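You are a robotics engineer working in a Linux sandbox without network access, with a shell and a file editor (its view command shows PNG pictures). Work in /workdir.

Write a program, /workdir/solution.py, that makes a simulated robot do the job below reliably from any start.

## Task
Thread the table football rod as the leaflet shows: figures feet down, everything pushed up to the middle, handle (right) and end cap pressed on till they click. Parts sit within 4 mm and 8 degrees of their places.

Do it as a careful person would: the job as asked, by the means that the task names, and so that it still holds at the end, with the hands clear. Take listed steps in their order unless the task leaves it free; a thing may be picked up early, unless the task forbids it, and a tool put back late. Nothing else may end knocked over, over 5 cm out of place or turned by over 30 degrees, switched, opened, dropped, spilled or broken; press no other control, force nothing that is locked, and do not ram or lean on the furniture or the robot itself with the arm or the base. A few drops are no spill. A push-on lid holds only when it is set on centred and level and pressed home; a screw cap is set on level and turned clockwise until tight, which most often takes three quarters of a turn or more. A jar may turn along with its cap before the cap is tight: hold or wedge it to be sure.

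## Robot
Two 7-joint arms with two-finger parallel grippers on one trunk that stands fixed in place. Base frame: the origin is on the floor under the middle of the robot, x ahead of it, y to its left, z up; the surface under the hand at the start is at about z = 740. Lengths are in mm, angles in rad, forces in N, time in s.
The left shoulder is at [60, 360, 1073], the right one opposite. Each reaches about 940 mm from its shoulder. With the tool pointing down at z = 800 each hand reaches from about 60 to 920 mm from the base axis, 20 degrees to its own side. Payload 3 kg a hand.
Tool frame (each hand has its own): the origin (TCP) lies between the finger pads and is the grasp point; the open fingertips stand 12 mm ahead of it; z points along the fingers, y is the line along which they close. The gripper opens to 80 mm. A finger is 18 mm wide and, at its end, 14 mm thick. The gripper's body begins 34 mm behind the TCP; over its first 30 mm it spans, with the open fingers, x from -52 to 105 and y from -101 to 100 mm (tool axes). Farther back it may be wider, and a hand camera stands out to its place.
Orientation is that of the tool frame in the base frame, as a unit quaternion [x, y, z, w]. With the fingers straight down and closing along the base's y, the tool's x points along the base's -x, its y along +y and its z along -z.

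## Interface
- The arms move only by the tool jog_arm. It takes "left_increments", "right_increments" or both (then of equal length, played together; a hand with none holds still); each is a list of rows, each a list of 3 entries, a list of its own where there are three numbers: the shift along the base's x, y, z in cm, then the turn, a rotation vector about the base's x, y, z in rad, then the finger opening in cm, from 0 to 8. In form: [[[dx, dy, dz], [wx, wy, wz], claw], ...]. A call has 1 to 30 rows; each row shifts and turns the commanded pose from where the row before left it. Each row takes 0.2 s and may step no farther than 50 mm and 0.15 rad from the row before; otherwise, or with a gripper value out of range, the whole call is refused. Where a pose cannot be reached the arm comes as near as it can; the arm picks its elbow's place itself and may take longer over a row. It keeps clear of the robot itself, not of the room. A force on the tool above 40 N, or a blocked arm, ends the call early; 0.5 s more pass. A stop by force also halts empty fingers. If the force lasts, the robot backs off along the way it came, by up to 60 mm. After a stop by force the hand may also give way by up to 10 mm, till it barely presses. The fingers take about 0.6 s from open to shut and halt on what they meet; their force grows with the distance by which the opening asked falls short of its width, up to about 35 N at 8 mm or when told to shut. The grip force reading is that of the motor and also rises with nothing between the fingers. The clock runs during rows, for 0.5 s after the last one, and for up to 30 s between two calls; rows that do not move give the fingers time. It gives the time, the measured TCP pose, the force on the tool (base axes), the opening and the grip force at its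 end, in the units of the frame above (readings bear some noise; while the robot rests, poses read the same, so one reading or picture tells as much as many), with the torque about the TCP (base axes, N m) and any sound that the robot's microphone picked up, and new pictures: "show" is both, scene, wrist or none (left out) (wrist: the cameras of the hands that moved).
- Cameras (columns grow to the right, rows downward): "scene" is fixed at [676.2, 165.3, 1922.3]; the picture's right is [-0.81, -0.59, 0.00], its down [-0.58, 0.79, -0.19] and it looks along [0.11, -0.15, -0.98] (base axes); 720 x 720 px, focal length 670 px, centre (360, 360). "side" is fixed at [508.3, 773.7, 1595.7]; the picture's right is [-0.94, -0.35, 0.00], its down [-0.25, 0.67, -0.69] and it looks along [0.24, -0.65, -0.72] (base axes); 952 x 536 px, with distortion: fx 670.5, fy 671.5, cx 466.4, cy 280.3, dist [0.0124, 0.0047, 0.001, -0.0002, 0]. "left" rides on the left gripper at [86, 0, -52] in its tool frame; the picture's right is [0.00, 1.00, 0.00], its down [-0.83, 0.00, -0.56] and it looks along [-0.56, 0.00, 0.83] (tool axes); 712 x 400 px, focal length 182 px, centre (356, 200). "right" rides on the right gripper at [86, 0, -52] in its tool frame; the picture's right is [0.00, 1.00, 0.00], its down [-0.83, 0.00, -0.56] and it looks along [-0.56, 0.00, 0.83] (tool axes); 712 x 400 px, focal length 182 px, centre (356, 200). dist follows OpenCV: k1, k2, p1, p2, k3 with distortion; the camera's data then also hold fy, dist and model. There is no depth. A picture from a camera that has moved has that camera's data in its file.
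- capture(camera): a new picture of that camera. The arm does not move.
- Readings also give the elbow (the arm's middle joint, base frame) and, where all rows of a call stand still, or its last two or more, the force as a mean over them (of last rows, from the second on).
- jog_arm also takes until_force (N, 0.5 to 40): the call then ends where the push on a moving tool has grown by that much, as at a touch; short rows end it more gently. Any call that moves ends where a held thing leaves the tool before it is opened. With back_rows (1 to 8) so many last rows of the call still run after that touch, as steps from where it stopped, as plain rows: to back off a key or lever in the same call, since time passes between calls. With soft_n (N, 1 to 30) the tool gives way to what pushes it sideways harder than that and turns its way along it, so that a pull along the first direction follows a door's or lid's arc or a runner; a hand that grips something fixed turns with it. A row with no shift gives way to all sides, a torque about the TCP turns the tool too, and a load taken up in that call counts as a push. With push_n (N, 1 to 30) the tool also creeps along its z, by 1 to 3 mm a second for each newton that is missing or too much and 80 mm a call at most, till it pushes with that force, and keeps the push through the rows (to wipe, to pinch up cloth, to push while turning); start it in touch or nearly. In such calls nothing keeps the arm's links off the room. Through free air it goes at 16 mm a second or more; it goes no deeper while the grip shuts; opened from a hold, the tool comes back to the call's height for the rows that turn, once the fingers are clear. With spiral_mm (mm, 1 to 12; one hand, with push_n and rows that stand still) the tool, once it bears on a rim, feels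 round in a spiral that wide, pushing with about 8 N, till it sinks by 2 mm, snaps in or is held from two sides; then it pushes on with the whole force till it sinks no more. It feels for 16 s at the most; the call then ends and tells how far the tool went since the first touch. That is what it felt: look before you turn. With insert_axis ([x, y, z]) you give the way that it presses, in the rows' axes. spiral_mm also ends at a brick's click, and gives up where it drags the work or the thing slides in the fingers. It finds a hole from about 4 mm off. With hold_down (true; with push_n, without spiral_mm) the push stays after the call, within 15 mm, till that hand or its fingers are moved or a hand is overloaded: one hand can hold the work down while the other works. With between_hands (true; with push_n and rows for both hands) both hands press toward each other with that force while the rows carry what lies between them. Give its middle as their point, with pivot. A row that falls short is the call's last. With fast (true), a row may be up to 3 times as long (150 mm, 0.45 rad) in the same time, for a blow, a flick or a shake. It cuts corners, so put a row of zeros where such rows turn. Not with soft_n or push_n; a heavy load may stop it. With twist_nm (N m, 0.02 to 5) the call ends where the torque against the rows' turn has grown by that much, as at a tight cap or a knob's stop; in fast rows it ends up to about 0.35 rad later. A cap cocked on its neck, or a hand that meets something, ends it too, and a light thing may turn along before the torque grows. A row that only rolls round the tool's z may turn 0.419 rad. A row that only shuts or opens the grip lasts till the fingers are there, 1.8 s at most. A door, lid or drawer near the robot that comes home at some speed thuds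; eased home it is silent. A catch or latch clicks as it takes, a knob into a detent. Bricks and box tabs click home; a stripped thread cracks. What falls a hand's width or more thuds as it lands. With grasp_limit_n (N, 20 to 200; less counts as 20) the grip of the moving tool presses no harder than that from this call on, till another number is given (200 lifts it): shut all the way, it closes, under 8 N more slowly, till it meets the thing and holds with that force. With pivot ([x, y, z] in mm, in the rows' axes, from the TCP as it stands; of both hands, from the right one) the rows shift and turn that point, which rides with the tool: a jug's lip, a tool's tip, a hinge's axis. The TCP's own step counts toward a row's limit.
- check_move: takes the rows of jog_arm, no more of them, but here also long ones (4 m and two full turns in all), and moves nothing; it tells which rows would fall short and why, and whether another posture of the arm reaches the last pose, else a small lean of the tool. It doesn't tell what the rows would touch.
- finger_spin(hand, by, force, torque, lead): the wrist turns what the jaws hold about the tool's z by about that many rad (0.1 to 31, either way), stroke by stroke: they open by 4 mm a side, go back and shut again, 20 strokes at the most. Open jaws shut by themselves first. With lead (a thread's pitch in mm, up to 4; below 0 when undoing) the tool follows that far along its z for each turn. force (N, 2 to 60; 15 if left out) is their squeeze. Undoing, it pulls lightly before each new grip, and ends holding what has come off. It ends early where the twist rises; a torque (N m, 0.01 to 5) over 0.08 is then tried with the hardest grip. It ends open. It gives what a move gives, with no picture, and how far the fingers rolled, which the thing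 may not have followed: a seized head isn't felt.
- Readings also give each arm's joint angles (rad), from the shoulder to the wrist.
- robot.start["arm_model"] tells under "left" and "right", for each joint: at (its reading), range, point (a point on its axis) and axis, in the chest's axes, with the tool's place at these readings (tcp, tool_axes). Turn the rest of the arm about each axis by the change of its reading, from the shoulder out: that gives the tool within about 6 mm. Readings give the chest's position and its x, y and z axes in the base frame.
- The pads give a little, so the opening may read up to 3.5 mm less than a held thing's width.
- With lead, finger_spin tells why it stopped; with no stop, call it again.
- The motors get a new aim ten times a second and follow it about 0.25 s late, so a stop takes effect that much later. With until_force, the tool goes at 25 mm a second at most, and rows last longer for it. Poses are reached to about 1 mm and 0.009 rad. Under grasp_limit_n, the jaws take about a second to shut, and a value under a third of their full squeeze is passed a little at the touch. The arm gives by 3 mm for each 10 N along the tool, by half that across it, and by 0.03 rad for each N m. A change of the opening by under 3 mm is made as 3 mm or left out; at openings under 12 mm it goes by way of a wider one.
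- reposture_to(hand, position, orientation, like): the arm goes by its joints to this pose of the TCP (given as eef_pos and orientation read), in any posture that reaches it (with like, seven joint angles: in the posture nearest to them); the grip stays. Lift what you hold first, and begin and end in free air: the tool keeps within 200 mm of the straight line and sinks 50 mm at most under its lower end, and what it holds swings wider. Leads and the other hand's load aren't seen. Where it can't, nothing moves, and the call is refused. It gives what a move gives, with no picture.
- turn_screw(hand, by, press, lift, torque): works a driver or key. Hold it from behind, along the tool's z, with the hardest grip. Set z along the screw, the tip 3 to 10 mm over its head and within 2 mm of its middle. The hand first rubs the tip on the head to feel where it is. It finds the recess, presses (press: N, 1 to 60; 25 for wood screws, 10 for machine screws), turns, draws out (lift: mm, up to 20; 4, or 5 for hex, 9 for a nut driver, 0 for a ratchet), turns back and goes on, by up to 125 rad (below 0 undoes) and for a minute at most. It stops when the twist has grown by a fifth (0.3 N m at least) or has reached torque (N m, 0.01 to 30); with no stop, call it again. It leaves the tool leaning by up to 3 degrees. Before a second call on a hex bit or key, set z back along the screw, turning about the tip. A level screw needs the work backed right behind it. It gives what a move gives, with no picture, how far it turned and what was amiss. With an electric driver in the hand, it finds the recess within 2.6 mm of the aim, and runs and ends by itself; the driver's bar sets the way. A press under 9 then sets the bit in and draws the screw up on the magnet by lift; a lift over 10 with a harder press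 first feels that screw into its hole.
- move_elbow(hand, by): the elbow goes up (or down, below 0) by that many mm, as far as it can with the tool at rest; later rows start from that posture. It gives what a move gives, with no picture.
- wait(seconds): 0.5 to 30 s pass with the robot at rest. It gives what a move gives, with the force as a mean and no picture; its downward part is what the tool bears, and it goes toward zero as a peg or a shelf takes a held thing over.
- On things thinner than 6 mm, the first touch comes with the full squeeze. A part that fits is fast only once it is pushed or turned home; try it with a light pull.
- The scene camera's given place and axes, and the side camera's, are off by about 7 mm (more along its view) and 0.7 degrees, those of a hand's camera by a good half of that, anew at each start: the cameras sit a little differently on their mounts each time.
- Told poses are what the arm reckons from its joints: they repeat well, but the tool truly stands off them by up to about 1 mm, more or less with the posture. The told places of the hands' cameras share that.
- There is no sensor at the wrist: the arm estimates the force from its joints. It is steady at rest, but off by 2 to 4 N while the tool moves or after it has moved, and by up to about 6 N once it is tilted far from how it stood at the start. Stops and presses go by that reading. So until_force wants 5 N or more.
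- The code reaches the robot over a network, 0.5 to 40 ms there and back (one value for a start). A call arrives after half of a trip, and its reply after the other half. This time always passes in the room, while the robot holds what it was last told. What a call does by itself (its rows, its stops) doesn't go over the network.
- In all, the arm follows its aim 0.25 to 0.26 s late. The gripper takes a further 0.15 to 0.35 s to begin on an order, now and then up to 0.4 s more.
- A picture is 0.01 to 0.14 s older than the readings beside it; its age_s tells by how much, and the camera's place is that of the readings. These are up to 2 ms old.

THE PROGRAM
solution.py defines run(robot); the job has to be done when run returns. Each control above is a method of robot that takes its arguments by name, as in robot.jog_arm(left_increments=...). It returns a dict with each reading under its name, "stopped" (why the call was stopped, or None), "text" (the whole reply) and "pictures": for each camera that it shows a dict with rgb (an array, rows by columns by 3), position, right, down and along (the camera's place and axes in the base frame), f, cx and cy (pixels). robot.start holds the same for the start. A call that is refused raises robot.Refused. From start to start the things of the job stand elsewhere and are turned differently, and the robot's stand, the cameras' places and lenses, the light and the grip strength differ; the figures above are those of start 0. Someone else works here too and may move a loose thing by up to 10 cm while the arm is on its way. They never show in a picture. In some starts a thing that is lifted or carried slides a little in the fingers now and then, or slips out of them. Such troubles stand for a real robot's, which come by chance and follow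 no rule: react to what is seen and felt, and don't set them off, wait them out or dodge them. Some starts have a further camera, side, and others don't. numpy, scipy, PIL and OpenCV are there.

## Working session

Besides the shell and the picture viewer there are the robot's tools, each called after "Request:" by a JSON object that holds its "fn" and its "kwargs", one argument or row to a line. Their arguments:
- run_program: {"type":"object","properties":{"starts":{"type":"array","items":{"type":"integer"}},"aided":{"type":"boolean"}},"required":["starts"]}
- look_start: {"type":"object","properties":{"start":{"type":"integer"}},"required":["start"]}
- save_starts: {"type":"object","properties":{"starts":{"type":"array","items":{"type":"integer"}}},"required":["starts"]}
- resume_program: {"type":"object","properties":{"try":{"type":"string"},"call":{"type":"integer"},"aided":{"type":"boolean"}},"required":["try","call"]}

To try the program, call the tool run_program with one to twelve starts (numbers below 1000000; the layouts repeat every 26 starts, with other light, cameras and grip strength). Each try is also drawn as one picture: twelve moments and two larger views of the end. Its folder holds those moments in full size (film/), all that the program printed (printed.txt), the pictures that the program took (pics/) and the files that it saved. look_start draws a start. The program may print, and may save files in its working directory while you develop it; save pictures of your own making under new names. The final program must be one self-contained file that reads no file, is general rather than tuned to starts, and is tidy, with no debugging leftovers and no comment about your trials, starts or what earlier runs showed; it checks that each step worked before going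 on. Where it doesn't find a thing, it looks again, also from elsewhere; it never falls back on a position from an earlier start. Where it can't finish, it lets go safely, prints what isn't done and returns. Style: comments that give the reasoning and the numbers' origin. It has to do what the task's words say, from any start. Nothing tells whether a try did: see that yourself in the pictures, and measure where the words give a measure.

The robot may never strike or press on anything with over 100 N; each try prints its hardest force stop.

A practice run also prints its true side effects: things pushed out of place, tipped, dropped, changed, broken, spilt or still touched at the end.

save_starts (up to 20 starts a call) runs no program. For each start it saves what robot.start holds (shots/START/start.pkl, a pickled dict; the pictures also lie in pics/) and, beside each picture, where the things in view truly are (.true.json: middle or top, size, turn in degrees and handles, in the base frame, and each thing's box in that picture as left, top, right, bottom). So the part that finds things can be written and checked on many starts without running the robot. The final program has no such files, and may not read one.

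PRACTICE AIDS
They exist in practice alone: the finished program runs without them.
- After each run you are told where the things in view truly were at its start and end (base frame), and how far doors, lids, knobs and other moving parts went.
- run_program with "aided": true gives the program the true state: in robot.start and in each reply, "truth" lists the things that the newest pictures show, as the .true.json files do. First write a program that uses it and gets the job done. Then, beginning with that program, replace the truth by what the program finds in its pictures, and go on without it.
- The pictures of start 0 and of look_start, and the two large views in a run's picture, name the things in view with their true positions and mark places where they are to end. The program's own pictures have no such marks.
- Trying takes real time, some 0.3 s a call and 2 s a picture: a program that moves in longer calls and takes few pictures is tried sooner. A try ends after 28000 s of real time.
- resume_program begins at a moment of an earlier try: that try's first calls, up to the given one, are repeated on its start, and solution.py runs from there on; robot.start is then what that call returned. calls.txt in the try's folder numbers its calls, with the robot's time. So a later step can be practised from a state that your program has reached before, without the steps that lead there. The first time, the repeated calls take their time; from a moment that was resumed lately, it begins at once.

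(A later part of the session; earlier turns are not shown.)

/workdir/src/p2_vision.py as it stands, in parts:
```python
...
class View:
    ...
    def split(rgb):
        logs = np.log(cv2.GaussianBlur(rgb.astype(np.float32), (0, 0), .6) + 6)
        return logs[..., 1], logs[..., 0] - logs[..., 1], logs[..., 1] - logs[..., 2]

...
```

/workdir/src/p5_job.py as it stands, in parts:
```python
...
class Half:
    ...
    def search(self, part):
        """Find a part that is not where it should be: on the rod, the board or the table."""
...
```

```bash
cd /workdir; cat > dev/eps.py <<'EOF'
import sys,glob,re
from collections import Counter
for run in sorted(glob.glob(f'/workdir/runs/{sys.argv[1]}*')):
    ep=None
    def flush(res):
        global ep
        if ep: print(run[-3:],ep['n'],ep['part'],ep['at'],'->',ep['land'],res,dict(Counter(ep['tr'][1:])) or '')
        ep=None
    for l in open(run+'/notes.txt'):
        m=re.match(r'\[(\d+) (\d+)\]\s+(.*)',l)
        if not m: continue
        n,t,s=m.groups(); num=lambda x:[round(float(v)) for v in re.findall(r'-?[\d.]+',x)]
        if s.startswith('DROP'): flush('ok'); ep=dict(n=n,part=s.split()[1],at=num(s[s.index('['):]),tr=[],land=None)
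        elif s.startswith('TROUBLE'):
            if not ep: ep=dict(n=n,part='?',at='real',tr=[''],land=None)
            ep['tr'].append(re.sub(r"the |stopped in row \d+ \(\w+ hand\): ",'',s.split(None,3)[3])[:16])
        elif ep and ' set_found ' in s and not ep['land']: ep['land']=num(re.search(r'\[(.*?)\]',s)[1])
        elif s.startswith('SKIP'): flush('FAIL')
        elif re.match(r'\w bring \w+ cradle',s) and ep and s.split()[2]!=ep['part'] and ep['part']!='?': flush('ok')
    flush('ok')
EOF
python3 dev/eps.py 055
```

```text
430 73 ? real -> [602, 34, 758] ok {'held thing left ': 3, 'fingers missed t': 5, 'fingers missed w': 1}
430 418 spring [690, -390, 813] -> [648, -390, 750] ok 
430 479 washer [801, -351, 857] -> [784, -390, 781] FAIL {'washer lies wher': 1}
430 515 bumper [765, -388, 825] -> [687, -441, 754] ok 
430 578 ? real -> [646, -196, 764] ok {'held thing left ': 1, 'fingers met some': 3}
430 739 handle [820, -384, 857] -> [857, -377, 754] ok 
430 876 figure [666, 550, 873] -> [621, 654, 750] ok 
430 952 tube [716, 549, 820] -> [794, 586, 750] ok 
430 1017 figure [678, 273, 886] -> [611, 312, 763] ok 
430 1079 washer [783, 531, 844] -> [818, 550, 756] ok 
430 1154 spring [820, 509, 861] -> [843, 534, 750] ok 
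430 1242 washer [820, 478, 857] -> [819, 490, 756] FAIL {'washer lies wher': 1}
430 1302 bearing [820, 497, 856] -> None FAIL {'bearing is not t': 1}
430 1357 cap [820, 490, 861] -> [685, 468, 758] ok 
431 52 figure [678, -390, 910] -> [664, -516, 750] ok 
431 122 tube [766, -390, 855] -> None FAIL {'tube is not to b': 1}
431 217 ? real -> None ok {'arm does not rea': 1}
431 249 washer [819, -332, 856] -> None FAIL {'washer is not to': 1}
431 374 spring [765, -389, 814] -> [706, -327, 749] ok 
431 438 washer [765, -389, 802] -> [612, -201, 758] FAIL {'fingers missed w': 5, 'force on tool pa': 1, 'washer lies wher': 1}
431 893 bumper [765, -389, 803] -> [728, -330, 748] ok 
431 978 handle [820, -372, 858] -> [822, -373, 754] ok 
431 1201 figure [765, 550, 867] -> [774, 534, 751] ok 
431 1272 tube [648, 552, 820] -> [652, 553, 756] ok 
431 1335 figure [820, 503, 868] -> [798, 633, 751] ok 
431 1426 washer [821, 494, 858] -> [768, 478, 743] ok 
431 1534 bumper [820, 487, 858] -> None FAIL {'bumper is not to': 1}
431 1649 bearing [820, 503, 858] -> [821, 385, 758] FAIL {'bearing lies whe': 1}
431 1688 cap [819, 511, 862] -> [815, 695, 752] FAIL {'cap lies where h': 1}
432 52 figure [642, -390, 909] -> None FAIL {'there is no way ': 19, 'figure would not': 1}
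432 1770 washer [803, -352, 858] -> [782, -365, 743] ok 
432 1841 spring [741, -390, 808] -> [820, -290, 749] FAIL {'spring lies wher': 1}
432 1950 bumper [821, -342, 860] -> [818, -321, 750] FAIL {'bumper lies wher': 1}
432 2001 bearing [820, -340, 857] -> [785, -424, 753] ok {'arm does not rea': 1}
432 2069 handle [820, -385, 859] -> [908, -369, 754] ok {'fingers missed h': 1, 'force on tool pa': 1}
432 3306 figure [636, 550, 868] -> [686, 570, 754] ok 
432 3368 tube [636, 550, 808] -> [631, 574, 750] ok 
432 3469 spring [801, 524, 862] -> [777, 545, 749] ok {'arm does not rea': 2}
432 3585 bearing [819, 519, 857] -> [821, 582, 755] ok 
433 52 figure [641, -304, 909] -> None FAIL {'there is no way ': 19, 'figure would not': 1}
433 1772 washer [802, -351, 857] -> [780, -387, 756] ok 
433 1855 washer [783, -371, 844] -> [775, -372, 742] ok 
433 1944 bearing [820, -355, 856] -> None FAIL {'bearing is not t': 1}
433 1990 handle [820, -372, 858] -> [822, -390, 754] ok 
433 2110 figure [644, 550, 868] -> None FAIL {'figure is not to': 1}
433 2158 tube [644, 550, 809] -> [643, 568, 750] ok 
433 2222 figure [765, 550, 867] -> [760, 444, 753] ok 
433 2284 washer [691, 550, 772] -> [680, 359, 750] ok {'held thing left ': 1}
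433 2409 bumper [820, 502, 859] -> None FAIL {'bumper is not to': 1}
433 2505 bearing [801, 528, 856] -> [771, 535, 758] ok 
433 2568 cap [820, 509, 861] -> [845, 495, 752] FAIL {'cap lies where h': 1}
```

```bash
cd /workdir; show(){ echo "== $1"; awk -v a=$2 -v b=$3 '{n=substr($1,2)+0} n>=a && n<=b' runs/055_start$1/notes.txt | grep -v "survey_board rod\|TRUTH \[\]" | sed 's/ \+/ /g' | cut -c1-${4:-130} | head -${5:-20}; }; show 432 52 260 130 22; show 431 1534 1640 130 30; show 430 1302 1356 130 20
```

```text
== 432
[52 68] DROP figure row 17 [641.5, -390.2, 909.3]
[53 74] !! carry thread the held thing left the tool None
[53 74] TROUBLE Trouble move the held thing left the tool
[53 74] r break_off figure held
[54 75] !! relax break_off None thud
[57 78] r search figure lost
[60 82] pic 5 survey_board
[64 85] pic 6 search
[68 88] pic 7 search
[72 90] pic 8 search
[76 94] pic 9 search
[80 98] pic 10 see_on_rod
[83 100] pic 11 see_on_rod
[147 107] TROUBLE Trouble travel there is no way for the arm
[147 107] r break_off figure lost
[149 110] r search figure lost
[152 114] pic 12 survey_board
[155 117] pic 13 search
[158 120] pic 14 search
[161 122] pic 15 search
[164 126] pic 16 search
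[167 130] pic 17 see_on_rod
== 431
[1534 1662] DROP bumper row 0 [820.4, 487.1, 858.0]
[1535 1663] !! touch thread the held thing left the tool thud
[1535 1663] TROUBLE Trouble move the held thing left the tool
[1535 1663] l break_off bumper held
[1539 1668] l search bumper lost
[1540 1668] pic 236 see_on_rod
[1543 1672] pic 237 survey_board
[1553 1676] pic 238 look_down_on
[1557 1678] pic 239 look_down_on
[1560 1681] pic 240 look_down_on
[1564 1685] pic 241 search
[1572 1688] pic 242 look_down_on
[1576 1691] pic 243 look_down_on
[1579 1693] pic 244 look_down_on
[1582 1695] pic 245 look_down_on
[1586 1700] pic 246 search
[1590 1704] pic 247 look_down_on
[1593 1707] pic 248 look_down_on
[1596 1709] pic 249 look_down_on
[1600 1713] pic 250 look_down_on
[1604 1717] pic 251 search
[1610 1721] pic 252 look_down_on
[1613 1724] pic 253 look_down_on
[1616 1726] pic 254 look_down_on
[1620 1732] pic 255 search
[1630 1735] pic 256 look_down_on
[1634 1739] pic 257 see_on_rod
[1634 1739] TROUBLE Stuck search the bumper is not to be found
[1634 1739] SKIP bumper Stuck('the bumper is not to be found')
[1639 1745] pic 258 _fit2
== 430
[1302 1436] DROP bearing row 1 [819.9, 496.6, 855.6]
[1303 1438] !! touch thread the held thing left the tool None
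[1303 1438] TROUBLE Trouble move the held thing left the tool
[1303 1438] l break_off bearing held
[1307 1443] l search bearing lost
[1308 1443] pic 176 see_on_rod
[1311 1446] pic 177 survey_board
[1315 1449] pic 178 search
[1323 1452] pic 179 search
[1331 1454] pic 180 search
[1335 1458] pic 181 search
[1342 1462] pic 182 see_on_rod
[1342 1462] TROUBLE Stuck search the bearing is not to be found
[1342 1462] SKIP bearing Stuck('the bearing is not to be found')
[1347 1468] pic 183 _fit2
[1347 1468] TRUTH [([820.0, -225.0, 854.0], 90.0, 153), ([891.0, 580.0, 755.0], -83.0, 90)]
[1347 1468] l bring cap cradle
[1351 1472] pic 184 take
```

```bash
cd /workdir; show(){ echo "== $1"; awk -v a=$2 -v b=$3 '{n=substr($1,2)+0} n>=a && n<=b' runs/055_start$1/notes.txt | grep -v "survey_board rod\| pic \|TRUTH \[\]\|break_off\|search" | awk '/TRUTH/{t=$0; sub(/.*TRUTH/,"",t); if(t==last) next; last=t} {print}' | sed 's/ \+/ /g' | cut -c1-${4:-130} | head -${5:-20}; }; show 431 438 890 140 34; show 430 60 417 120 36
```

```text
== 431
[438 457] DROP washer row 18 [765.2, -389.3, 802.3]
[439 462] !! carry thread the held thing left the tool None
[439 462] TROUBLE Trouble move the held thing left the tool
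[441 464] !! relax let_go None thud
[546 549] r finish washer rod
[552 556] TROUBLE Trouble close the fingers missed the washer
[596 594] r set_found washer [ 612.2 -200.7 757.9] x[-27 -12 96] z[ 8 -99 -10] lost
[596 594] r bring washer loose
[606 602] !! grip close stopped in row 1 (right hand): the force on the tool passed its limit None
[606 602] TROUBLE Jolt move stopped in row 1 (right hand): the force on the tool passed its limit at 63 N (the reading
[607 603] TROUBLE Trouble close the fingers missed the washer
[705 689] r finish washer rod
[711 696] TROUBLE Trouble close the fingers missed the washer
[797 773] r finish washer rod
[803 781] TROUBLE Trouble close the fingers missed the washer
[835 811] r set_found washer [ 609.6 -199.4 759.4] x[-12 -3 99] z[-65 -75 -10] lost
[835 811] r bring washer loose
[847 822] TROUBLE Trouble close the fingers missed the washer
[878 854] r set_found washer [ 548.6 -169.7 738.1] x[91 -6 41] z[-40 10 91] lost
[878 854] r bring washer loose
[878 854] TROUBLE Stuck plan the washer lies where the hand cannot take it
[878 854] SKIP washer Stuck('the washer lies where the hand cannot take it')
[883 861] TRUTH [([1015.0, -197.0, 756.0], -36.0, 99), ([1080.0, -371.0, 2.0], -34.0, 90), ([760.0, 337.0, 763.0], -71.0, 0), ([745.0, 381.0
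[883 861] r bring bumper cradle
== 430
[62 88] r bring tube cradle
[73 99] !! carry thread stopped in row 4 (right hand): the held thing left the tool; the comma None
[73 99] TROUBLE Trouble move stopped in row 4 (right hand): the held thing left the tool; the commanded pose is now the
[84 110] TRUTH [([603.0, 35.0, 759.0], -87.0, 0)]
[92 114] r set_found tube [602.5 34. 757.5] x[ -7 100 0] z[ 0 0 100] lost
[92 114] r bring tube cradle
[103 127] !! carry thread stopped in row 5 (right hand): the held thing left the tool; the comma None
[103 127] TROUBLE Trouble move stopped in row 5 (right hand): the held thing left the tool; the commanded pose is now th
[114 138] TRUTH [([603.0, 46.0, 759.0], -87.0, 19)]
[122 143] r set_found tube [602.3 46.1 758. ] x[ -5 100 0] z[ 0 0 100] lost
[122 143] r bring tube loose
[132 153] TROUBLE Trouble close the fingers missed the tube
[142 163] TRUTH [([601.0, 46.0, 759.0], -87.0, 8)]
[148 168] r set_found tube [599.4 46.2 758.5] x[ -5 100 0] z[ 0 0 100] lost
[148 168] r bring tube loose
[158 177] TROUBLE Trouble close the fingers missed the tube
[167 187] TRUTH [([600.0, 46.0, 759.0], -87.0, 10)]
[173 192] r set_found tube [599. 46. 758.] x[ -5 100 0] z[ 0 0 100] lost
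[173 192] r bring tube loose
[183 202] TROUBLE Trouble close the fingers missed the tube
[192 212] TRUTH [([599.0, 46.0, 759.0], -86.0, 19)]
[198 217] r set_found tube [597.7 45.7 758.5] x[ -7 100 0] z[ 0 0 100] lost
[198 217] r bring tube loose
[208 226] TROUBLE Trouble close the fingers missed the tube
[217 236] TRUTH [([597.0, 46.0, 759.0], -86.0, 16)]
[223 241] r set_found tube [595.9 45.4 758. ] x[ -7 100 0] z[ 0 0 100] lost
[223 241] r bring tube loose
[233 251] TROUBLE Trouble close the fingers missed the tube
[242 261] TRUTH [([596.0, 46.0, 759.0], -85.0, 24)]
[250 266] r set_found tube [595. 45. 758.] x[ -9 100 0] z[ 0 0 100] lost
[250 266] r bring tube loose
[267 290] r leave_on_tip tube held
[273 300] r finish tube rod
[287 320] r bring figure cradle
[301 339] r finish figure rod
[306 346] r bring washer cradle
```

```bash
cd /workdir; ls; wc -l src/*; cat mk.sh; ls runs | tail -8
```

```text
__pycache__
base.py
boards.pkl
crop.py
dev
e1.py
e10.py
e11.py
e2.py
e3.py
e4.py
e5.py
e6.py
e7.py
e8.py
e9.py
kin.py
lib0.py
mk.sh
mont.py
old
pics
runs
shots
solution.py
src
start0
v
    66 src/dev.py
     7 src/dev_calls.py
    24 src/dev_inject.py
    24 src/dev_inject2.py
     1 src/dev_plumb.py
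    19 src/dev_skip.py
   246 src/p1_shapes.py
   308 src/p2_vision.py
   239 src/p3_hand.py
   105 src/p4_grips.py
   872 src/p5_job.py
    11 src/x1.py
    12 src/x2.py
    22 src/x3.py
     7 src/x_chk.py
    51 src/x_drop.py
    11 src/x_head.py
  2025 total
cd /workdir/src; cat p1_*.py p2_*.py p3_*.py p4_*.py p5_*.py > ../solution.py; [ "$1" = final ] || cat dev.py "$@" >> ../solution.py
051_start412
052_start412
053_start412
054_start412
055_start430
055_start431
055_start432
055_start433
```

```bash
cd /workdir; cat src/p5_job.py
```

```text
# ---------------------------------------------------------------- the job

HIGH = TABLE + 310      # the hand is clear of everything here, the leaflets too
HAND_ROOM = 126         # from the rod to a part to be taken: half the hand, a bearing's radius, play


class Half:
    """One hand, with its board and its half of the rod. Outward is +1 on the left, -1 on the right."""

    def __init__(self, robot, room, side, outward, last):
        self.hand, self.room, self.outward = Hand(robot, side), room, outward
        self.parked = Pose(np.array([450, outward * 420, HIGH]), WIDE)
        self.rod = None         # at the rod's middle, x along this half
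        self.board = self.board_home = None
        # The part in the fingers, the grip that took it, and its pose in the tool's frame.
        self.held = self.grip = self.in_hand = None
        self.seating = SAME     # the axes that it is to have in the rod's frame
        self.reach = {}         # what the arm has said so far about poses
        self.parts, seat = [], COLLAR
        points = [grid(*[np.linspace(-half, half, int(half / 3)) for half in BOARD_HALF], [0])]
        for kind, along, across in ORDER + [(last, *LAST_CRADLE)]:
            cradle = resting_poses(kind)[0].shifted([along, -outward * across, 0])
            self.parts.append(Part(kind, cradle, ROD_HALF - DEPTH[kind.name] if kind is last else seat))
            points.append(cloud(cradle_shape(kind)) + level(cradle.at))
            seat += kind.length
        self.board_cloud = np.vstack(points)
        room.halves.append(self)

    # ------------------------------------------------------------ getting about

    def gap(self, tool, points, sag=0):
        """The least distance to the points from the hand in this pose, or its load, which may sag."""
        gaps = [clearance(tool, hand_boxes(max(self.hand.opening, self.hand.width)), points)]
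        if self.held:
            load, boxes = tool.times(self.in_hand), [(s.min(0), s.max(0)) for s in self.held.kind.shape]
            gaps += [clearance(load.shifted(-drop * UP), boxes, points) for drop in {0, sag}]
        return min(gaps)

    def free(self, ways, margin):
        """Those of the ways that keep the margin all along."""
        points = self.room.obstacles()
        return (way for way in ways if all(
            self.gap(pose, points) > margin
            for first, second in zip(way, way[1:]) for pose in first.steps_to(second, 8, 3.5)))

    @staticmethod
    def across(first, last):
        """From one pose to another within the wrist's range: upright, and if need be by way of WIDE."""
        ends = [Pose(pose.at, turn_onto(pose.axes[:, 2], -UP) @ pose.axes) for pose in (first, last)]
        turned = abs(heading(ends[0].axes) - heading(ends[1].axes))
        way = [first, last]
        if turned > 20:
            way[1:1] = [end for end, pose in zip(ends, way) if pose.axes[2, 2] > -.75]
        if turned > 150:
            way.insert(1 + (first.axes[2, 2] > -.75), Pose((first.at + last.at) / 2, WIDE))
        return way

    def route(self, goal):
        """The lowest way to the pose that is clear and in reach, or None: up, across, down."""
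        start, points = self.hand.aim, self.room.obstacles()
        margin = np.clip(min(self.gap(start, points), self.gap(goal, points)) - 1, 0, 8)

        def crossing(lead, height, tail):
            return [*lead, *self.across(lead[-1].at_height(height), tail[0].at_height(height)), *tail]

        def ways():
            low, high = sorted([start.at[2], goal.at[2]])
            lower = np.arange(high, low - 1, -30)       # far out, the arm reaches better low down
            higher = np.arange(max(high + 15, TABLE + 130), HIGH + 1, 20)
            for height in chain(lower, higher):
                yield crossing([start], height, [goal])
                # Under the rod, the hand has to go in and out from the robot's side.
                for aside in 40, 90:
                    yield crossing([start, start.shifted(-aside * X)], height, [goal])
                    yield crossing([start], height, [goal.shifted(-aside * X), goal])

        clear = self.free(ways(), margin)
        # With none, the hand stands nearer to something than it should, and has to leave upward.
        first = list(islice(clear, 1)) or self.free([crossing([start], HIGH, [goal])[1:]], 0)
        for way in chain(first, clear):
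            if self.hand.reaches(*way, slack=10):
                return [pose for before, pose in zip([start, *way], way) if not pose.near(before, .1, .1)]
        return None

    def travel(self, goal, opening=None):
        """Go to the pose through free air."""
        hand = self.hand
        if opening is not None:
            hand.opening = opening
        way = self.route(goal)
        if way is None:
            # A joint may have run into its stop. High over the table the arm can unwind.
            upward = self.route(hand.aim.shifted(-90 * X).at_height(HIGH))
            if upward is not None:
                hand.move(*upward)
                hand.reposture(self.parked)
                way = self.route(goal)
        if way is None:
            raise Trouble('there is no way for the arm')
        hand.move(*way or [goal], step=30 if self.held else 40, rest=1)
        self.arrive(goal)

    def arrive(self, goal):
        self.hand.settle()
        if np.linalg.norm(self.hand.pose.at - goal.at) > 12:
            raise Trouble('the arm did not get there')

    def carry(self, goal):
        """Take the held part to the rod's tip so that it has little to fall, and nothing to hit.

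        It goes as low as there is room, down the free lane of the board. It crosses to the rod
        only beyond the tip, since the hand could not get at a part that lay under the rod.
        """
        hand, start, room = self.hand, self.hand.aim, self.room
        along, lane = self.rod.local(start.at)[:2]
        if room.support(start.at) > TABLE and any(part.state == 'cradle' for part in self.parts):
            lane = self.rod.local(self.board.place(self.board.local(start.at) * X))[1]
        beyond = max(self.rod.local(goal.at)[0], ROD_HALF + 70)
        first = Pose(self.rod.place([along, lane, 0]), start.axes)
        corner = Pose(self.rod.place([beyond, lane, 0]), goal.axes)
        last = Pose(self.rod.place([beyond, self.outward * 55, 0]), goal.axes)
        corners = [pose.at_height(0) for pose in (start, *self.across(first, corner), last, goal)]
        poses = [pose for begin, end in zip(corners, corners[1:])
                 for pose in (begin, *begin.steps_to(end, 30, 7.5))]

        # A long part can slide or droop by 40 mm between the pads before it leaves them.
        points, sag = room.obstacles(), 40 * (self.held.kind is FIGURE or self.held.kind.length > 50)
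        heights = [next((height for height in np.arange(TABLE + 20, HIGH, 6)
                         if self.gap(pose.at_height(height), points, sag) > 8), HIGH) for pose in poses]
        heights[0], heights[-1] = max(heights[0], start.at[2] + 12), max(heights[-1], goal.at[2])
        # Be up a row before a thing and a row after it, and climb 35 mm a row at most.
        rows = np.arange(len(poses))
        heights = (heights - 35 * np.maximum(abs(rows - rows[:, None]) - 1, 0)).max(1)
        ways = ([pose.at_height(height + extra) for pose, height in zip(poses, heights)] + [goal]
                for extra in (0, 10, 25))
        way = next(self.free(ways, 3), None)
        if way and hand.reaches(*way[::3], goal, slack=10):
            lifted = start.shifted(8 * UP)      # out of the cradle
            hand.move(lifted, *lifted.steps_to(way[0], 30, 8), *way, step=48, corner=0)
            self.arrive(goal)
        else:
            self.travel(goal)

    def park(self):
        self.travel(self.parked)

    def overview(self, x, y, height):
        self.travel(Pose(np.array([x, y, TABLE + height]), WIDE), 80)
        return self.hand.look()

    # ------------------------------------------------------------ the rod

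    def survey_room(self):
        """Find the stand, the rod and both boards from high over the table."""
        room = self.room
        for x, y in (700, 0), (720, 120), (680, -120), (740, -40), (640, 60):
            view = self.overview(x, y, 310)
            stand = find_stand(view)
            rod = stand and find_rod(view, stand)
            if rod:
                room.rod, room.stand = rod, rod.at_height(TABLE)
                for half in room.halves:
                    half.rod = Pose(rod.at, upright(half.outward * rod.axes[:, 0]))
                    half.set_board(find_board(view, half.rod))
                return
        raise Trouble('the rod was not found')

    def find_dish(self, view):
        """The dish is as brown as the table, so it is known by the white ball in it."""
        room = self.room
        self.hide_known(view)
        for _, [ball] in sightings(view, BALL, room, [Pose(BALL_HEIGHT * UP, SAME)]):
            if self.off_rod(ball.at) > 0 and room.support(ball.at) == TABLE and looks_right(view, BALL, ball):
                room.dish = Pose(ball.at, SAME).at_height(TABLE)
                return

    def hide_known(self, view):
        """Blank the fingers and the known things in a picture that has just been taken."""
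        fingers = [box(*zip(low, high)) for low, high in hand_boxes(self.hand.width)[3:]]
        view.hide([self.hand.pose.place(solid) for solid in fingers] + self.room.solids())

    def over_rod(self, distance, height=0):
        return Pose(self.rod.place([distance, 0, height]), self.rod.axes @ FLIP)

    def off_rod(self, point):
        """How far the point lies from the rod, on the robot's side."""
        return self.outward * self.rod.local(point)[1]

    def feel_rod(self):
        """Measure this half of the rod by touch, which also takes out this arm's own errors."""
        hand, points = self.hand, []
        for distance in 240, 375:
            self.travel(self.over_rod(distance, 55), 50)
            if hand.touch(self.over_rod(distance, 0), 8):
                raise Trouble('something lies on the rod')
            hand.grip(0, grasp_limit_n=20)      # the arm gives way until the rod is between the pads
            if abs(hand.width - 2 * ROD_RADIUS) > 2:
                raise Trouble('the rod is not where it was seen')
            points.append(hand.pose.at)
            hand.relax()
            hand.grip(40)
            hand.move(hand.aim.back(45))
        along = upright(points[1] - points[0])
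        self.rod = Pose(level(points[1]) - 375 * along[:, 0] + self.rod.at[2] * UP, along)

        hand.grip(0, grasp_limit_n=200)
        if not hand.touch(self.over_rod(375, 8), 5):
            raise Trouble('the top of the rod was not felt')
        self.rod = self.rod.at_height(hand.pose.at[2] - TIPS - ROD_RADIUS)
        hand.move(self.over_rod(375, 40))
        self.travel(self.over_rod(ROD_HALF + PAD + 25, -2))
        if not hand.touch(self.over_rod(ROD_HALF + PAD - 20, -2), 5):
            raise Trouble("the rod's tip was not felt")
        self.rod = self.rod.shifted((self.rod.local(hand.pose.at)[0] - PAD - ROD_HALF) * along[:, 0])
        hand.move(self.over_rod(ROD_HALF + PAD + 20, 20))
        self.room.rod = Pose(self.rod.at, upright(self.outward * along[:, 0]))

    # ------------------------------------------------------------ the board

    def set_board(self, board):
        if board:
            self.board = board
            for part in self.parts:
                if part.state == 'cradle':
                    part.pose = board.times(part.cradle)

    def survey_board(self):
        """Find the board anew, from one of three places. Returns the view that shows it."""
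        middle = self.board.at if self.board else self.rod.place([220, 0, 0]) - 140 * X
        for back, aside, height in (25, 0, 210), (0, 80, 260), (50, -80, 300):
            view = self.overview(middle[0] - back, middle[1] + aside, height)
            board = find_board(view, self.rod)
            if board:
                self.set_board(board)
                self.board_home = self.board_home or board
                return view
        raise Trouble('the board was not found')

    def drag_board(self, goal):
        """Press the open fingertips on the lane between the cradles, and slide the board along."""
        hand, board = self.hand, self.board
        goal = goal.shifted(7 * unit(goal.at - board.at))   # the arm lags the pull by this much
        press = Pose(np.array([-10, 7 * self.outward, TIPS]), downward(self.outward * Y, 6))
        self.travel(board.times(press).shifted(30 * UP), 80)
        if not hand.touch(board.times(press).shifted(-8 * UP), 6):
            raise Trouble('the board was not felt')
        start, end = hand.aim, goal.times(press).at_height(hand.aim.at[2])
        with suppress(Jolt):    # it has to be one call of at most 30 rows, for the press to last
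            hand.move(end, step=max(6, np.linalg.norm(end.at - start.at) / 25),
                      turning=max(1.4, degrees_between(start.axes, end.axes) / 25), wait=4, push_n=24)
        hand.settle()
        hand.move(hand.aim.shifted(45 * UP), step=15, rest=2)
        hand.settle()
        self.set_board(goal)

    def draw_board_out(self):
        """Draw the board from under the rod, until the hand fits between its parts and the rod.

        Returns the last view of the board.
        """
        # The board turns only in part with the fingers, so each further pull draws it out more.
        for spare in 14, 19, 24, 29:
            view = self.survey_board()
            way = LAST_CRADLE[1] + HAND_ROOM + spare - self.off_rod(self.board.at)
            cradles = [part.pose.at for part in self.parts if part.state == 'cradle']
            if way > -25 and all(self.off_rod(point) > HAND_ROOM + 2 for point in cradles):
                return view
            self.drag_board(Pose(self.board.at + way * self.outward * self.rod.axes[:, 1], self.rod.axes))
        raise Trouble('the board does not come out from under the rod')

    def put_board_back(self):
        """Push the board back to its place, with the open fingertips at its near edge."""
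        hand = self.hand
        near_side = self.outward * Y
        edge = Pose((BOARD_HALF[1] + PAD) * near_side + (TIPS - 5.5) * UP, downward(near_side))
        for _ in range(4):
            self.survey_board()
            board, home = self.board, self.board_home
            if board.near(home, 25, 15):    # half of what would count as out of place
                return
            start, end = board.times(edge), board.towards(home, .93).times(edge)
            behind = start.shifted(10 * start.axes[:, 0])
            self.travel(behind.back(30), 80)
            if hand.touch(behind, 6):
                hand.move(hand.aim.back(1.5))
            for pose in start, end:
                if hand.touch(pose.at_height(hand.aim.at[2]), 15):      # sliding takes about 4 N
< truncated lines 290-549 >
...      planned = grip.tool.inverse().times(grip.part)
        self.in_hand = planned.shifted(-grip.tool.local(hand.pose.at) * [1, 0, 1])
        hand.relax()
        if part.state != 'rod':
            part.state = 'held'
            # A figure's hub reads over 25 across, and 24 from end to end.
            if kind is FIGURE and grip.width == FIGURE.width and hand.width < 24.6:
                self.in_hand = self.in_hand.times(Pose(0 * X, turn(UP, 90)))
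                raise Trouble('the pads cover the bore')

    def lift(self):
        """Off the support, then back the way that the hand came."""
        raised, points = self.hand.aim.shifted(3 * UP), self.room.obstacles()
        clear = all(self.gap(raised.back(30).shifted(rise * UP), points) > 2 for rise in (0, 15, 30))
        self.hand.move(raised, raised.back(30 if clear else HOVER), step=10)

    def put_down(self, place):
        """Set the held part down, feeling round for the cradle's opening if it stops on the rim."""
        hand, part = self.hand, self.held
        tool = place.times(self.in_hand.inverse())
        self.travel(tool.back(40))
        for index, shift in enumerate([0 * X, 3 * X, -3 * X, 3 * Y, -3 * Y, 0 * X]):
            if index:
                hand.move(hand.aim.shifted(3 * UP), tool.shifted(shift).at_height(hand.aim.at[2] + 3))
            hand.touch(tool.shifted(shift - 2 * UP), 6)
            if hand.pose.at[2] < tool.at[2] + 5:
                break
        self.let_go()
        part.state, part.pose, part.on_tip = 'lost', place, False

    def let_go(self):
        hand = self.hand
        hand.relax()
        if self.grip:
            hand.grip(max(self.grip.opening, hand.width + 8))
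        self.held = self.grip = None
        with suppress(Short):   # a stretched arm backs off as far as it can
            hand.move(hand.aim.back(HOVER), step=25, rest=1)
        hand.settle()

    # ------------------------------------------------------------ on the rod

    def carrying(self, distance):
        """The tool's pose that has the held part on the rod's axis at this distance."""
        return self.on_rod(self.held.kind, distance, self.seating).times(self.in_hand.inverse())

    def lean_for(self, part, in_hand):
        """A seating for the usual grip. Near the rod's middle the hand must lean towards the robot."""
        for lean in (0,) if part.kind is FIGURE else (0, 20, 35):
            seating = turn(X, -self.outward * lean)
            if self.hand.reaches(*[self.on_rod(part.kind, distance, seating).times(in_hand.inverse())
                                   for distance in (ROD_HALF, part.seat - 30)]):
                return seating
        return SAME

    def load_moved(self):
        """A figure is heavy and long enough to slide or turn between the pads: look how it sits."""
        hand = self.hand
        if self.held.kind is not FIGURE:
            return False
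        view, before = hand.look(), hand.pose.times(self.in_hand)
        pose = fit_held_figure(view, hand.pose, before)
        if pose.near(before, 5, 5) or not looks_right(view, FIGURE, pose):
            return False
        self.in_hand = hand.pose.inverse().times(pose)
        return True

    def thread(self, part):
        """Bring the part on to the rod's tip, feeling round for the bore if it does not go.

        Returns whether it still sits in the fingers as it was taken.
        """
        hand, kind = self.hand, part.kind
        self.carry(self.carrying(ROD_HALF + GAP))
        moved = self.load_moved()
        if moved:
            if self.in_hand.local(PAD_MIDDLE * UP)[2] > FIGURE.width / 2:
                raise Trouble('the figure hangs by its round head, and would swing and jam')
            hand.move(hand.aim.shifted(15 * self.rod.axes[:, 0]))
            hand.move(self.carrying(ROD_HALF + 20), step=15, rest=1)
            hand.settle()
        part.on_tip = True
        depth = min(20, DEPTH.get(kind.name, 30) - 10)
        # The rod has to part the squeezed rubber, which takes more force.
        force = 25 if kind is BUMPER else 12
        hand.clicked = False
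        # The chamfers catch about 2.5 mm. A part slides between the pads, mostly downward.
        along, pads = self.rod.axes[:, 0], hand.aim.axes[:, 1]
        upward = UP if abs(pads @ along) > .7 else unit(np.cross(along, pads))
        upward = upward * np.sign(upward[2] + 1e-6)
        for lift, aside in [(z, 0) for z in (0, 3, -3, 6, -6, 9)] + list(grid((0, 4, -4), (3.5, -3.5))):
            shift = lift * upward + aside * np.cross(along, upward)
            if lift or aside:
                hand.move(self.carrying(ROD_HALF + 5).shifted(shift), step=8)
            hand.touch(self.carrying(ROD_HALF - depth).shifted(shift), force, step=5)
            got = (self.carrying(ROD_HALF).at - hand.pose.at) @ self.rod.axes[:, 0]
            if got > 7:
                break
            hand.move(self.carrying(ROD_HALF + 5).shifted(shift), step=8)
        else:
            hand.move(self.carrying(ROD_HALF + 20))
            if kind.name in DEPTH:      # then it has its closed end to the rod
                self.in_hand = self.in_hand.times(Pose(0 * X, turn(UP, 180)))
            raise Trouble(f'the {kind.name} does not go on the rod')
        hand.relax()
        if kind is BUMPER and got < depth - 3:
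            raise Trouble('the bumper has tipped in its light grip, and wedges')
        # The rod now tells where the part sits in the fingers.
        self.in_hand = Pose(hand.pose.local(self.on_rod(kind, ROD_HALF - got).at), self.in_hand.axes)
        return not moved and got > depth - 3

    def bring(self, part):
        """Get a part from the board or the table on to the rod, or else to a better place."""
        usual = part.state == 'cradle'
        if usual:
            if self.off_rod(part.pose.at) < HAND_ROOM:
                self.draw_board_out()
            grip, place = self.usual_grip(part), None
            self.seating = self.lean_for(part, grip.tool.inverse().times(grip.part))
        else:
            grip, self.seating, place = self.plan(part)
        self.take(part, grip)
        if not usual:
            self.lift()
        if place:
            self.put_down(place)
        elif self.thread(part) and usual:
            self.set_on_rod(part, self.held_distance())
        else:
            self.leave_on_tip(part)

    def leave_on_tip(self, part):
        """This grip would foul the rod farther on: slide the part just far enough to take it anew."""
        hand = self.hand
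        # A part that is askew in the fingers binds, till the hand gives way and the rod has turned it.
        for _ in range(3):
            with suppress(Jolt):
                hand.move(self.carrying(self.first_distance(part.kind)), step=2, rest=1, soft_n=5)
            hand.settle()
            distance = self.held_distance()
            self.in_hand = Pose(hand.pose.local(self.on_rod(part.kind, distance).at), self.in_hand.axes)
            if distance < self.first_distance(part.kind) + 8:
                self.set_on_rod(part, distance)
                self.let_go()
                part.state = 'lost'
                return
        raise Trouble(f'the {part.kind.name} binds on the rod')

    def held_distance(self):
        return self.rod.local(self.hand.pose.place(self.in_hand.at))[0] - self.held.kind.length / 2

    def take_on_rod(self, part):
        """Take a part that hangs on the rod with the usual grip."""
        hand, kind = self.hand, part.kind
        in_hand = Pose(np.array([-kind.hold, 0, PAD_MIDDLE]), FLIP)
        self.seating = self.lean_for(part, in_hand)
        pose = self.on_rod(kind, self.distance(part), self.seating)
        grip = Grip(pose.times(in_hand.inverse()), pose, kind.width, kind.width + 16, 0)
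        self.travel(grip.tool.back(HOVER), grip.opening)
        if hand.touch(grip.tool, 8) and hand.pose.at[2] > grip.tool.at[2] + 3:
            raise Trouble(f'the fingers met something over the {kind.name}')
        self.close(part, grip)
        self.in_hand = Pose(hand.pose.local(pose.at), FLIP)
        if self.distance(part) > ROD_HALF - min(kind.length / 2, 12):
            part.state = 'held'
            raise Trouble(f'the {kind.name} is wedged, or it would have fallen off the tip')

    def goal(self, part):
        """Where the hand leaves a part on the rod.

        The next part pushes a figure the last stretch, over which it swings into hanging plumb.
        This also spares the arm the reach to the middle with the hand upright.
        """
        return max(part.seat + 35, 200) if part.kind is FIGURE else part.seat

    def push_home(self, part):
        """Slide the held part inward until it rests on the one before it."""
        hand, goal = self.hand, self.goal(part)
        if part.kind is FIGURE:
            hand.move(self.carrying(min(goal, self.held_distance())), step=10)
            return
        if self.held_distance() > goal + 10:
            hand.move(self.carrying(goal + 10), step=10)
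        for force in 8, 16:
            hand.touch(self.carrying(goal - 6), force)
            if self.held_distance() < goal + 2.5:
                break

    def press_on(self, part):
        """Press the handle or cap on until it clicks.

        The arm gives 1.6 N a mm, so its aim goes up to 24 mm beyond, for just under 40 N.
        """
        hand = self.hand
        hand.touch(self.carrying(part.seat), 12)
        for beyond in 0, 5, 10, 14, 17, 20, 22, 24:
            if hand.clicked:
                return
            hand.move(self.carrying(part.seat - beyond), step=2.5, rest=1)

    def finish(self, part):
        """Take a part that is on the rod to its place, let go, and look whether it is there."""
        if not self.held:
            self.take_on_rod(part)
        closed = part.kind.name in DEPTH
        (self.press_on if closed else self.push_home)(part)
        felt = self.held_distance()
        self.set_on_rod(part, felt)
        self.let_go()
        if not self.see_on_rod(part, felt):
            raise Trouble(f'the {part.kind.name} is not on the rod')
        # Touch is good to 1 mm and the picture to 2.5; a figure's place is not final yet.
        errors = np.array([felt, self.distance(part)]) - self.goal(part)
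        allowed = (15, 15) if part.kind is FIGURE else (2.5, 4.5)
        if (errors < allowed).all() and (self.hand.clicked or not closed):
            part.state = 'home'

    def break_off(self, part):
        """After a failed step: get the hand empty and clear, and count the part as lost."""
        hand, carried = self.hand, self.held and part.state == 'held'
        if self.held:
            hand.relax()
            part.pose = hand.pose.times(self.in_hand)
        part.state = 'lost'     # if putting it down fails as well, the fingers just open
        at_rod = carried and part.on_tip and self.distance(part) < ROD_HALF + 5
        # At the rod, fingers that have lost their part close on the rod. Elsewhere, they may
        # still have a figure by its thin legs.
        if not carried or hand.width < (self.grip.width - 5 if at_rod else self.grip.width / 3):
            self.let_go()
            return
        if at_rod:
            hand.move(self.carrying(ROD_HALF + 20), step=4, soft_n=5)
            hand.settle()
        self.load_moved()
        grip = self.grip._replace(part=self.grip.tool.times(self.in_hand))
        moving = self.way_to_move(part, Pose(part.pose.at, grip.part.axes), [grip])
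        if hand.pose.at[2] < grip.tool.at[2] + 10 and not at_rod:
            self.lift()
        self.put_down(moving[1] if moving else grip.part)

    def fit(self, part):
        """Do the step that the part's state calls for, until it is home."""
        steps = {'lost': self.search, 'cradle': self.bring, 'loose': self.bring, 'rod': self.finish}
        failed = False
        for _ in range(40):
            if part.state == 'home':
                return
            try:
                (self.break_off if failed else steps[part.state])(part)
                failed = False
            except Stuck:
                raise
            except Trouble:
                failed = True
        raise Stuck(f'the {part.kind.name} would not go to its place')

    def set_plumb(self, part):
        """Friction can keep a figure some 7 degrees askew. Pads that close on its head right it."""
        hand, head = self.hand, self.on_rod(FIGURE, part.seat).place((HEAD + 3) * UP)
        tools = [Pose(head, self.rod.axes @ turn(X, -self.outward * lean) @ FLIP).back(PAD_MIDDLE)
                 for lean in (0, 12, 22, 32)]
        tool = next(filter(self.can_approach, tools), tools[-1])
        for opening in 45, 70:
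            self.travel(tool.back(HOVER), opening)
            if not hand.touch(tool, 8):
                hand.grip(0, grasp_limit_n=20)
            pinched = -5 < hand.width - HEAD_WIDTH < 1
            hand.grip(opening)
            hand.move(tool.back(HOVER))
            if pinched:
                return
        raise Trouble('a figure does not hang feet down')

    def prepare(self):
        """Make room for the hand and measure the rod. After a mishap, look at everything anew."""
        for again in False, True, True:
            try:
                if again:
                    self.hand.grip(50)
                    self.let_go()
                    self.survey_room()
                self.find_dish(self.survey_board())
                self.draw_board_out()
                return self.feel_rod()
            except Trouble as trouble:
                reason = trouble
        raise reason

    def assemble(self):
        self.prepare()
        for part in self.parts:
            self.fit(part)
        for part in self.parts:
            if part.kind is FIGURE:
                self.set_plumb(part)

    def work(self):
        """Do this half and tidy up, whatever happens. Returns what is left undone."""
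        undone = []
        for step in self.assemble, self.put_board_back, self.park:
            try:
                step()
            except Trouble as trouble:
                undone.append(f'{self.hand.side} half: {trouble}')
                with suppress(Trouble):
                    if self.held:
                        self.break_off(self.held)
                    else:
                        self.let_go()
        missing = [part.kind.name for part in self.parts if part.state != 'home']
        return undone + [f'not on the {self.hand.side} half: {", ".join(missing)}'] * bool(missing)


def run(robot):
    room = Room()
    right, left = Half(robot, room, 'right', -1, HANDLE), Half(robot, room, 'left', 1, CAP)
    try:
        left.park()
        right.survey_room()
    except Trouble as trouble:
        print(f'Nothing is done: {trouble}.')
        return
    undone = right.work() + left.work()
    print('Not done: ' + '; '.join(undone) + '.' if undone else 'The rod is threaded.')
```

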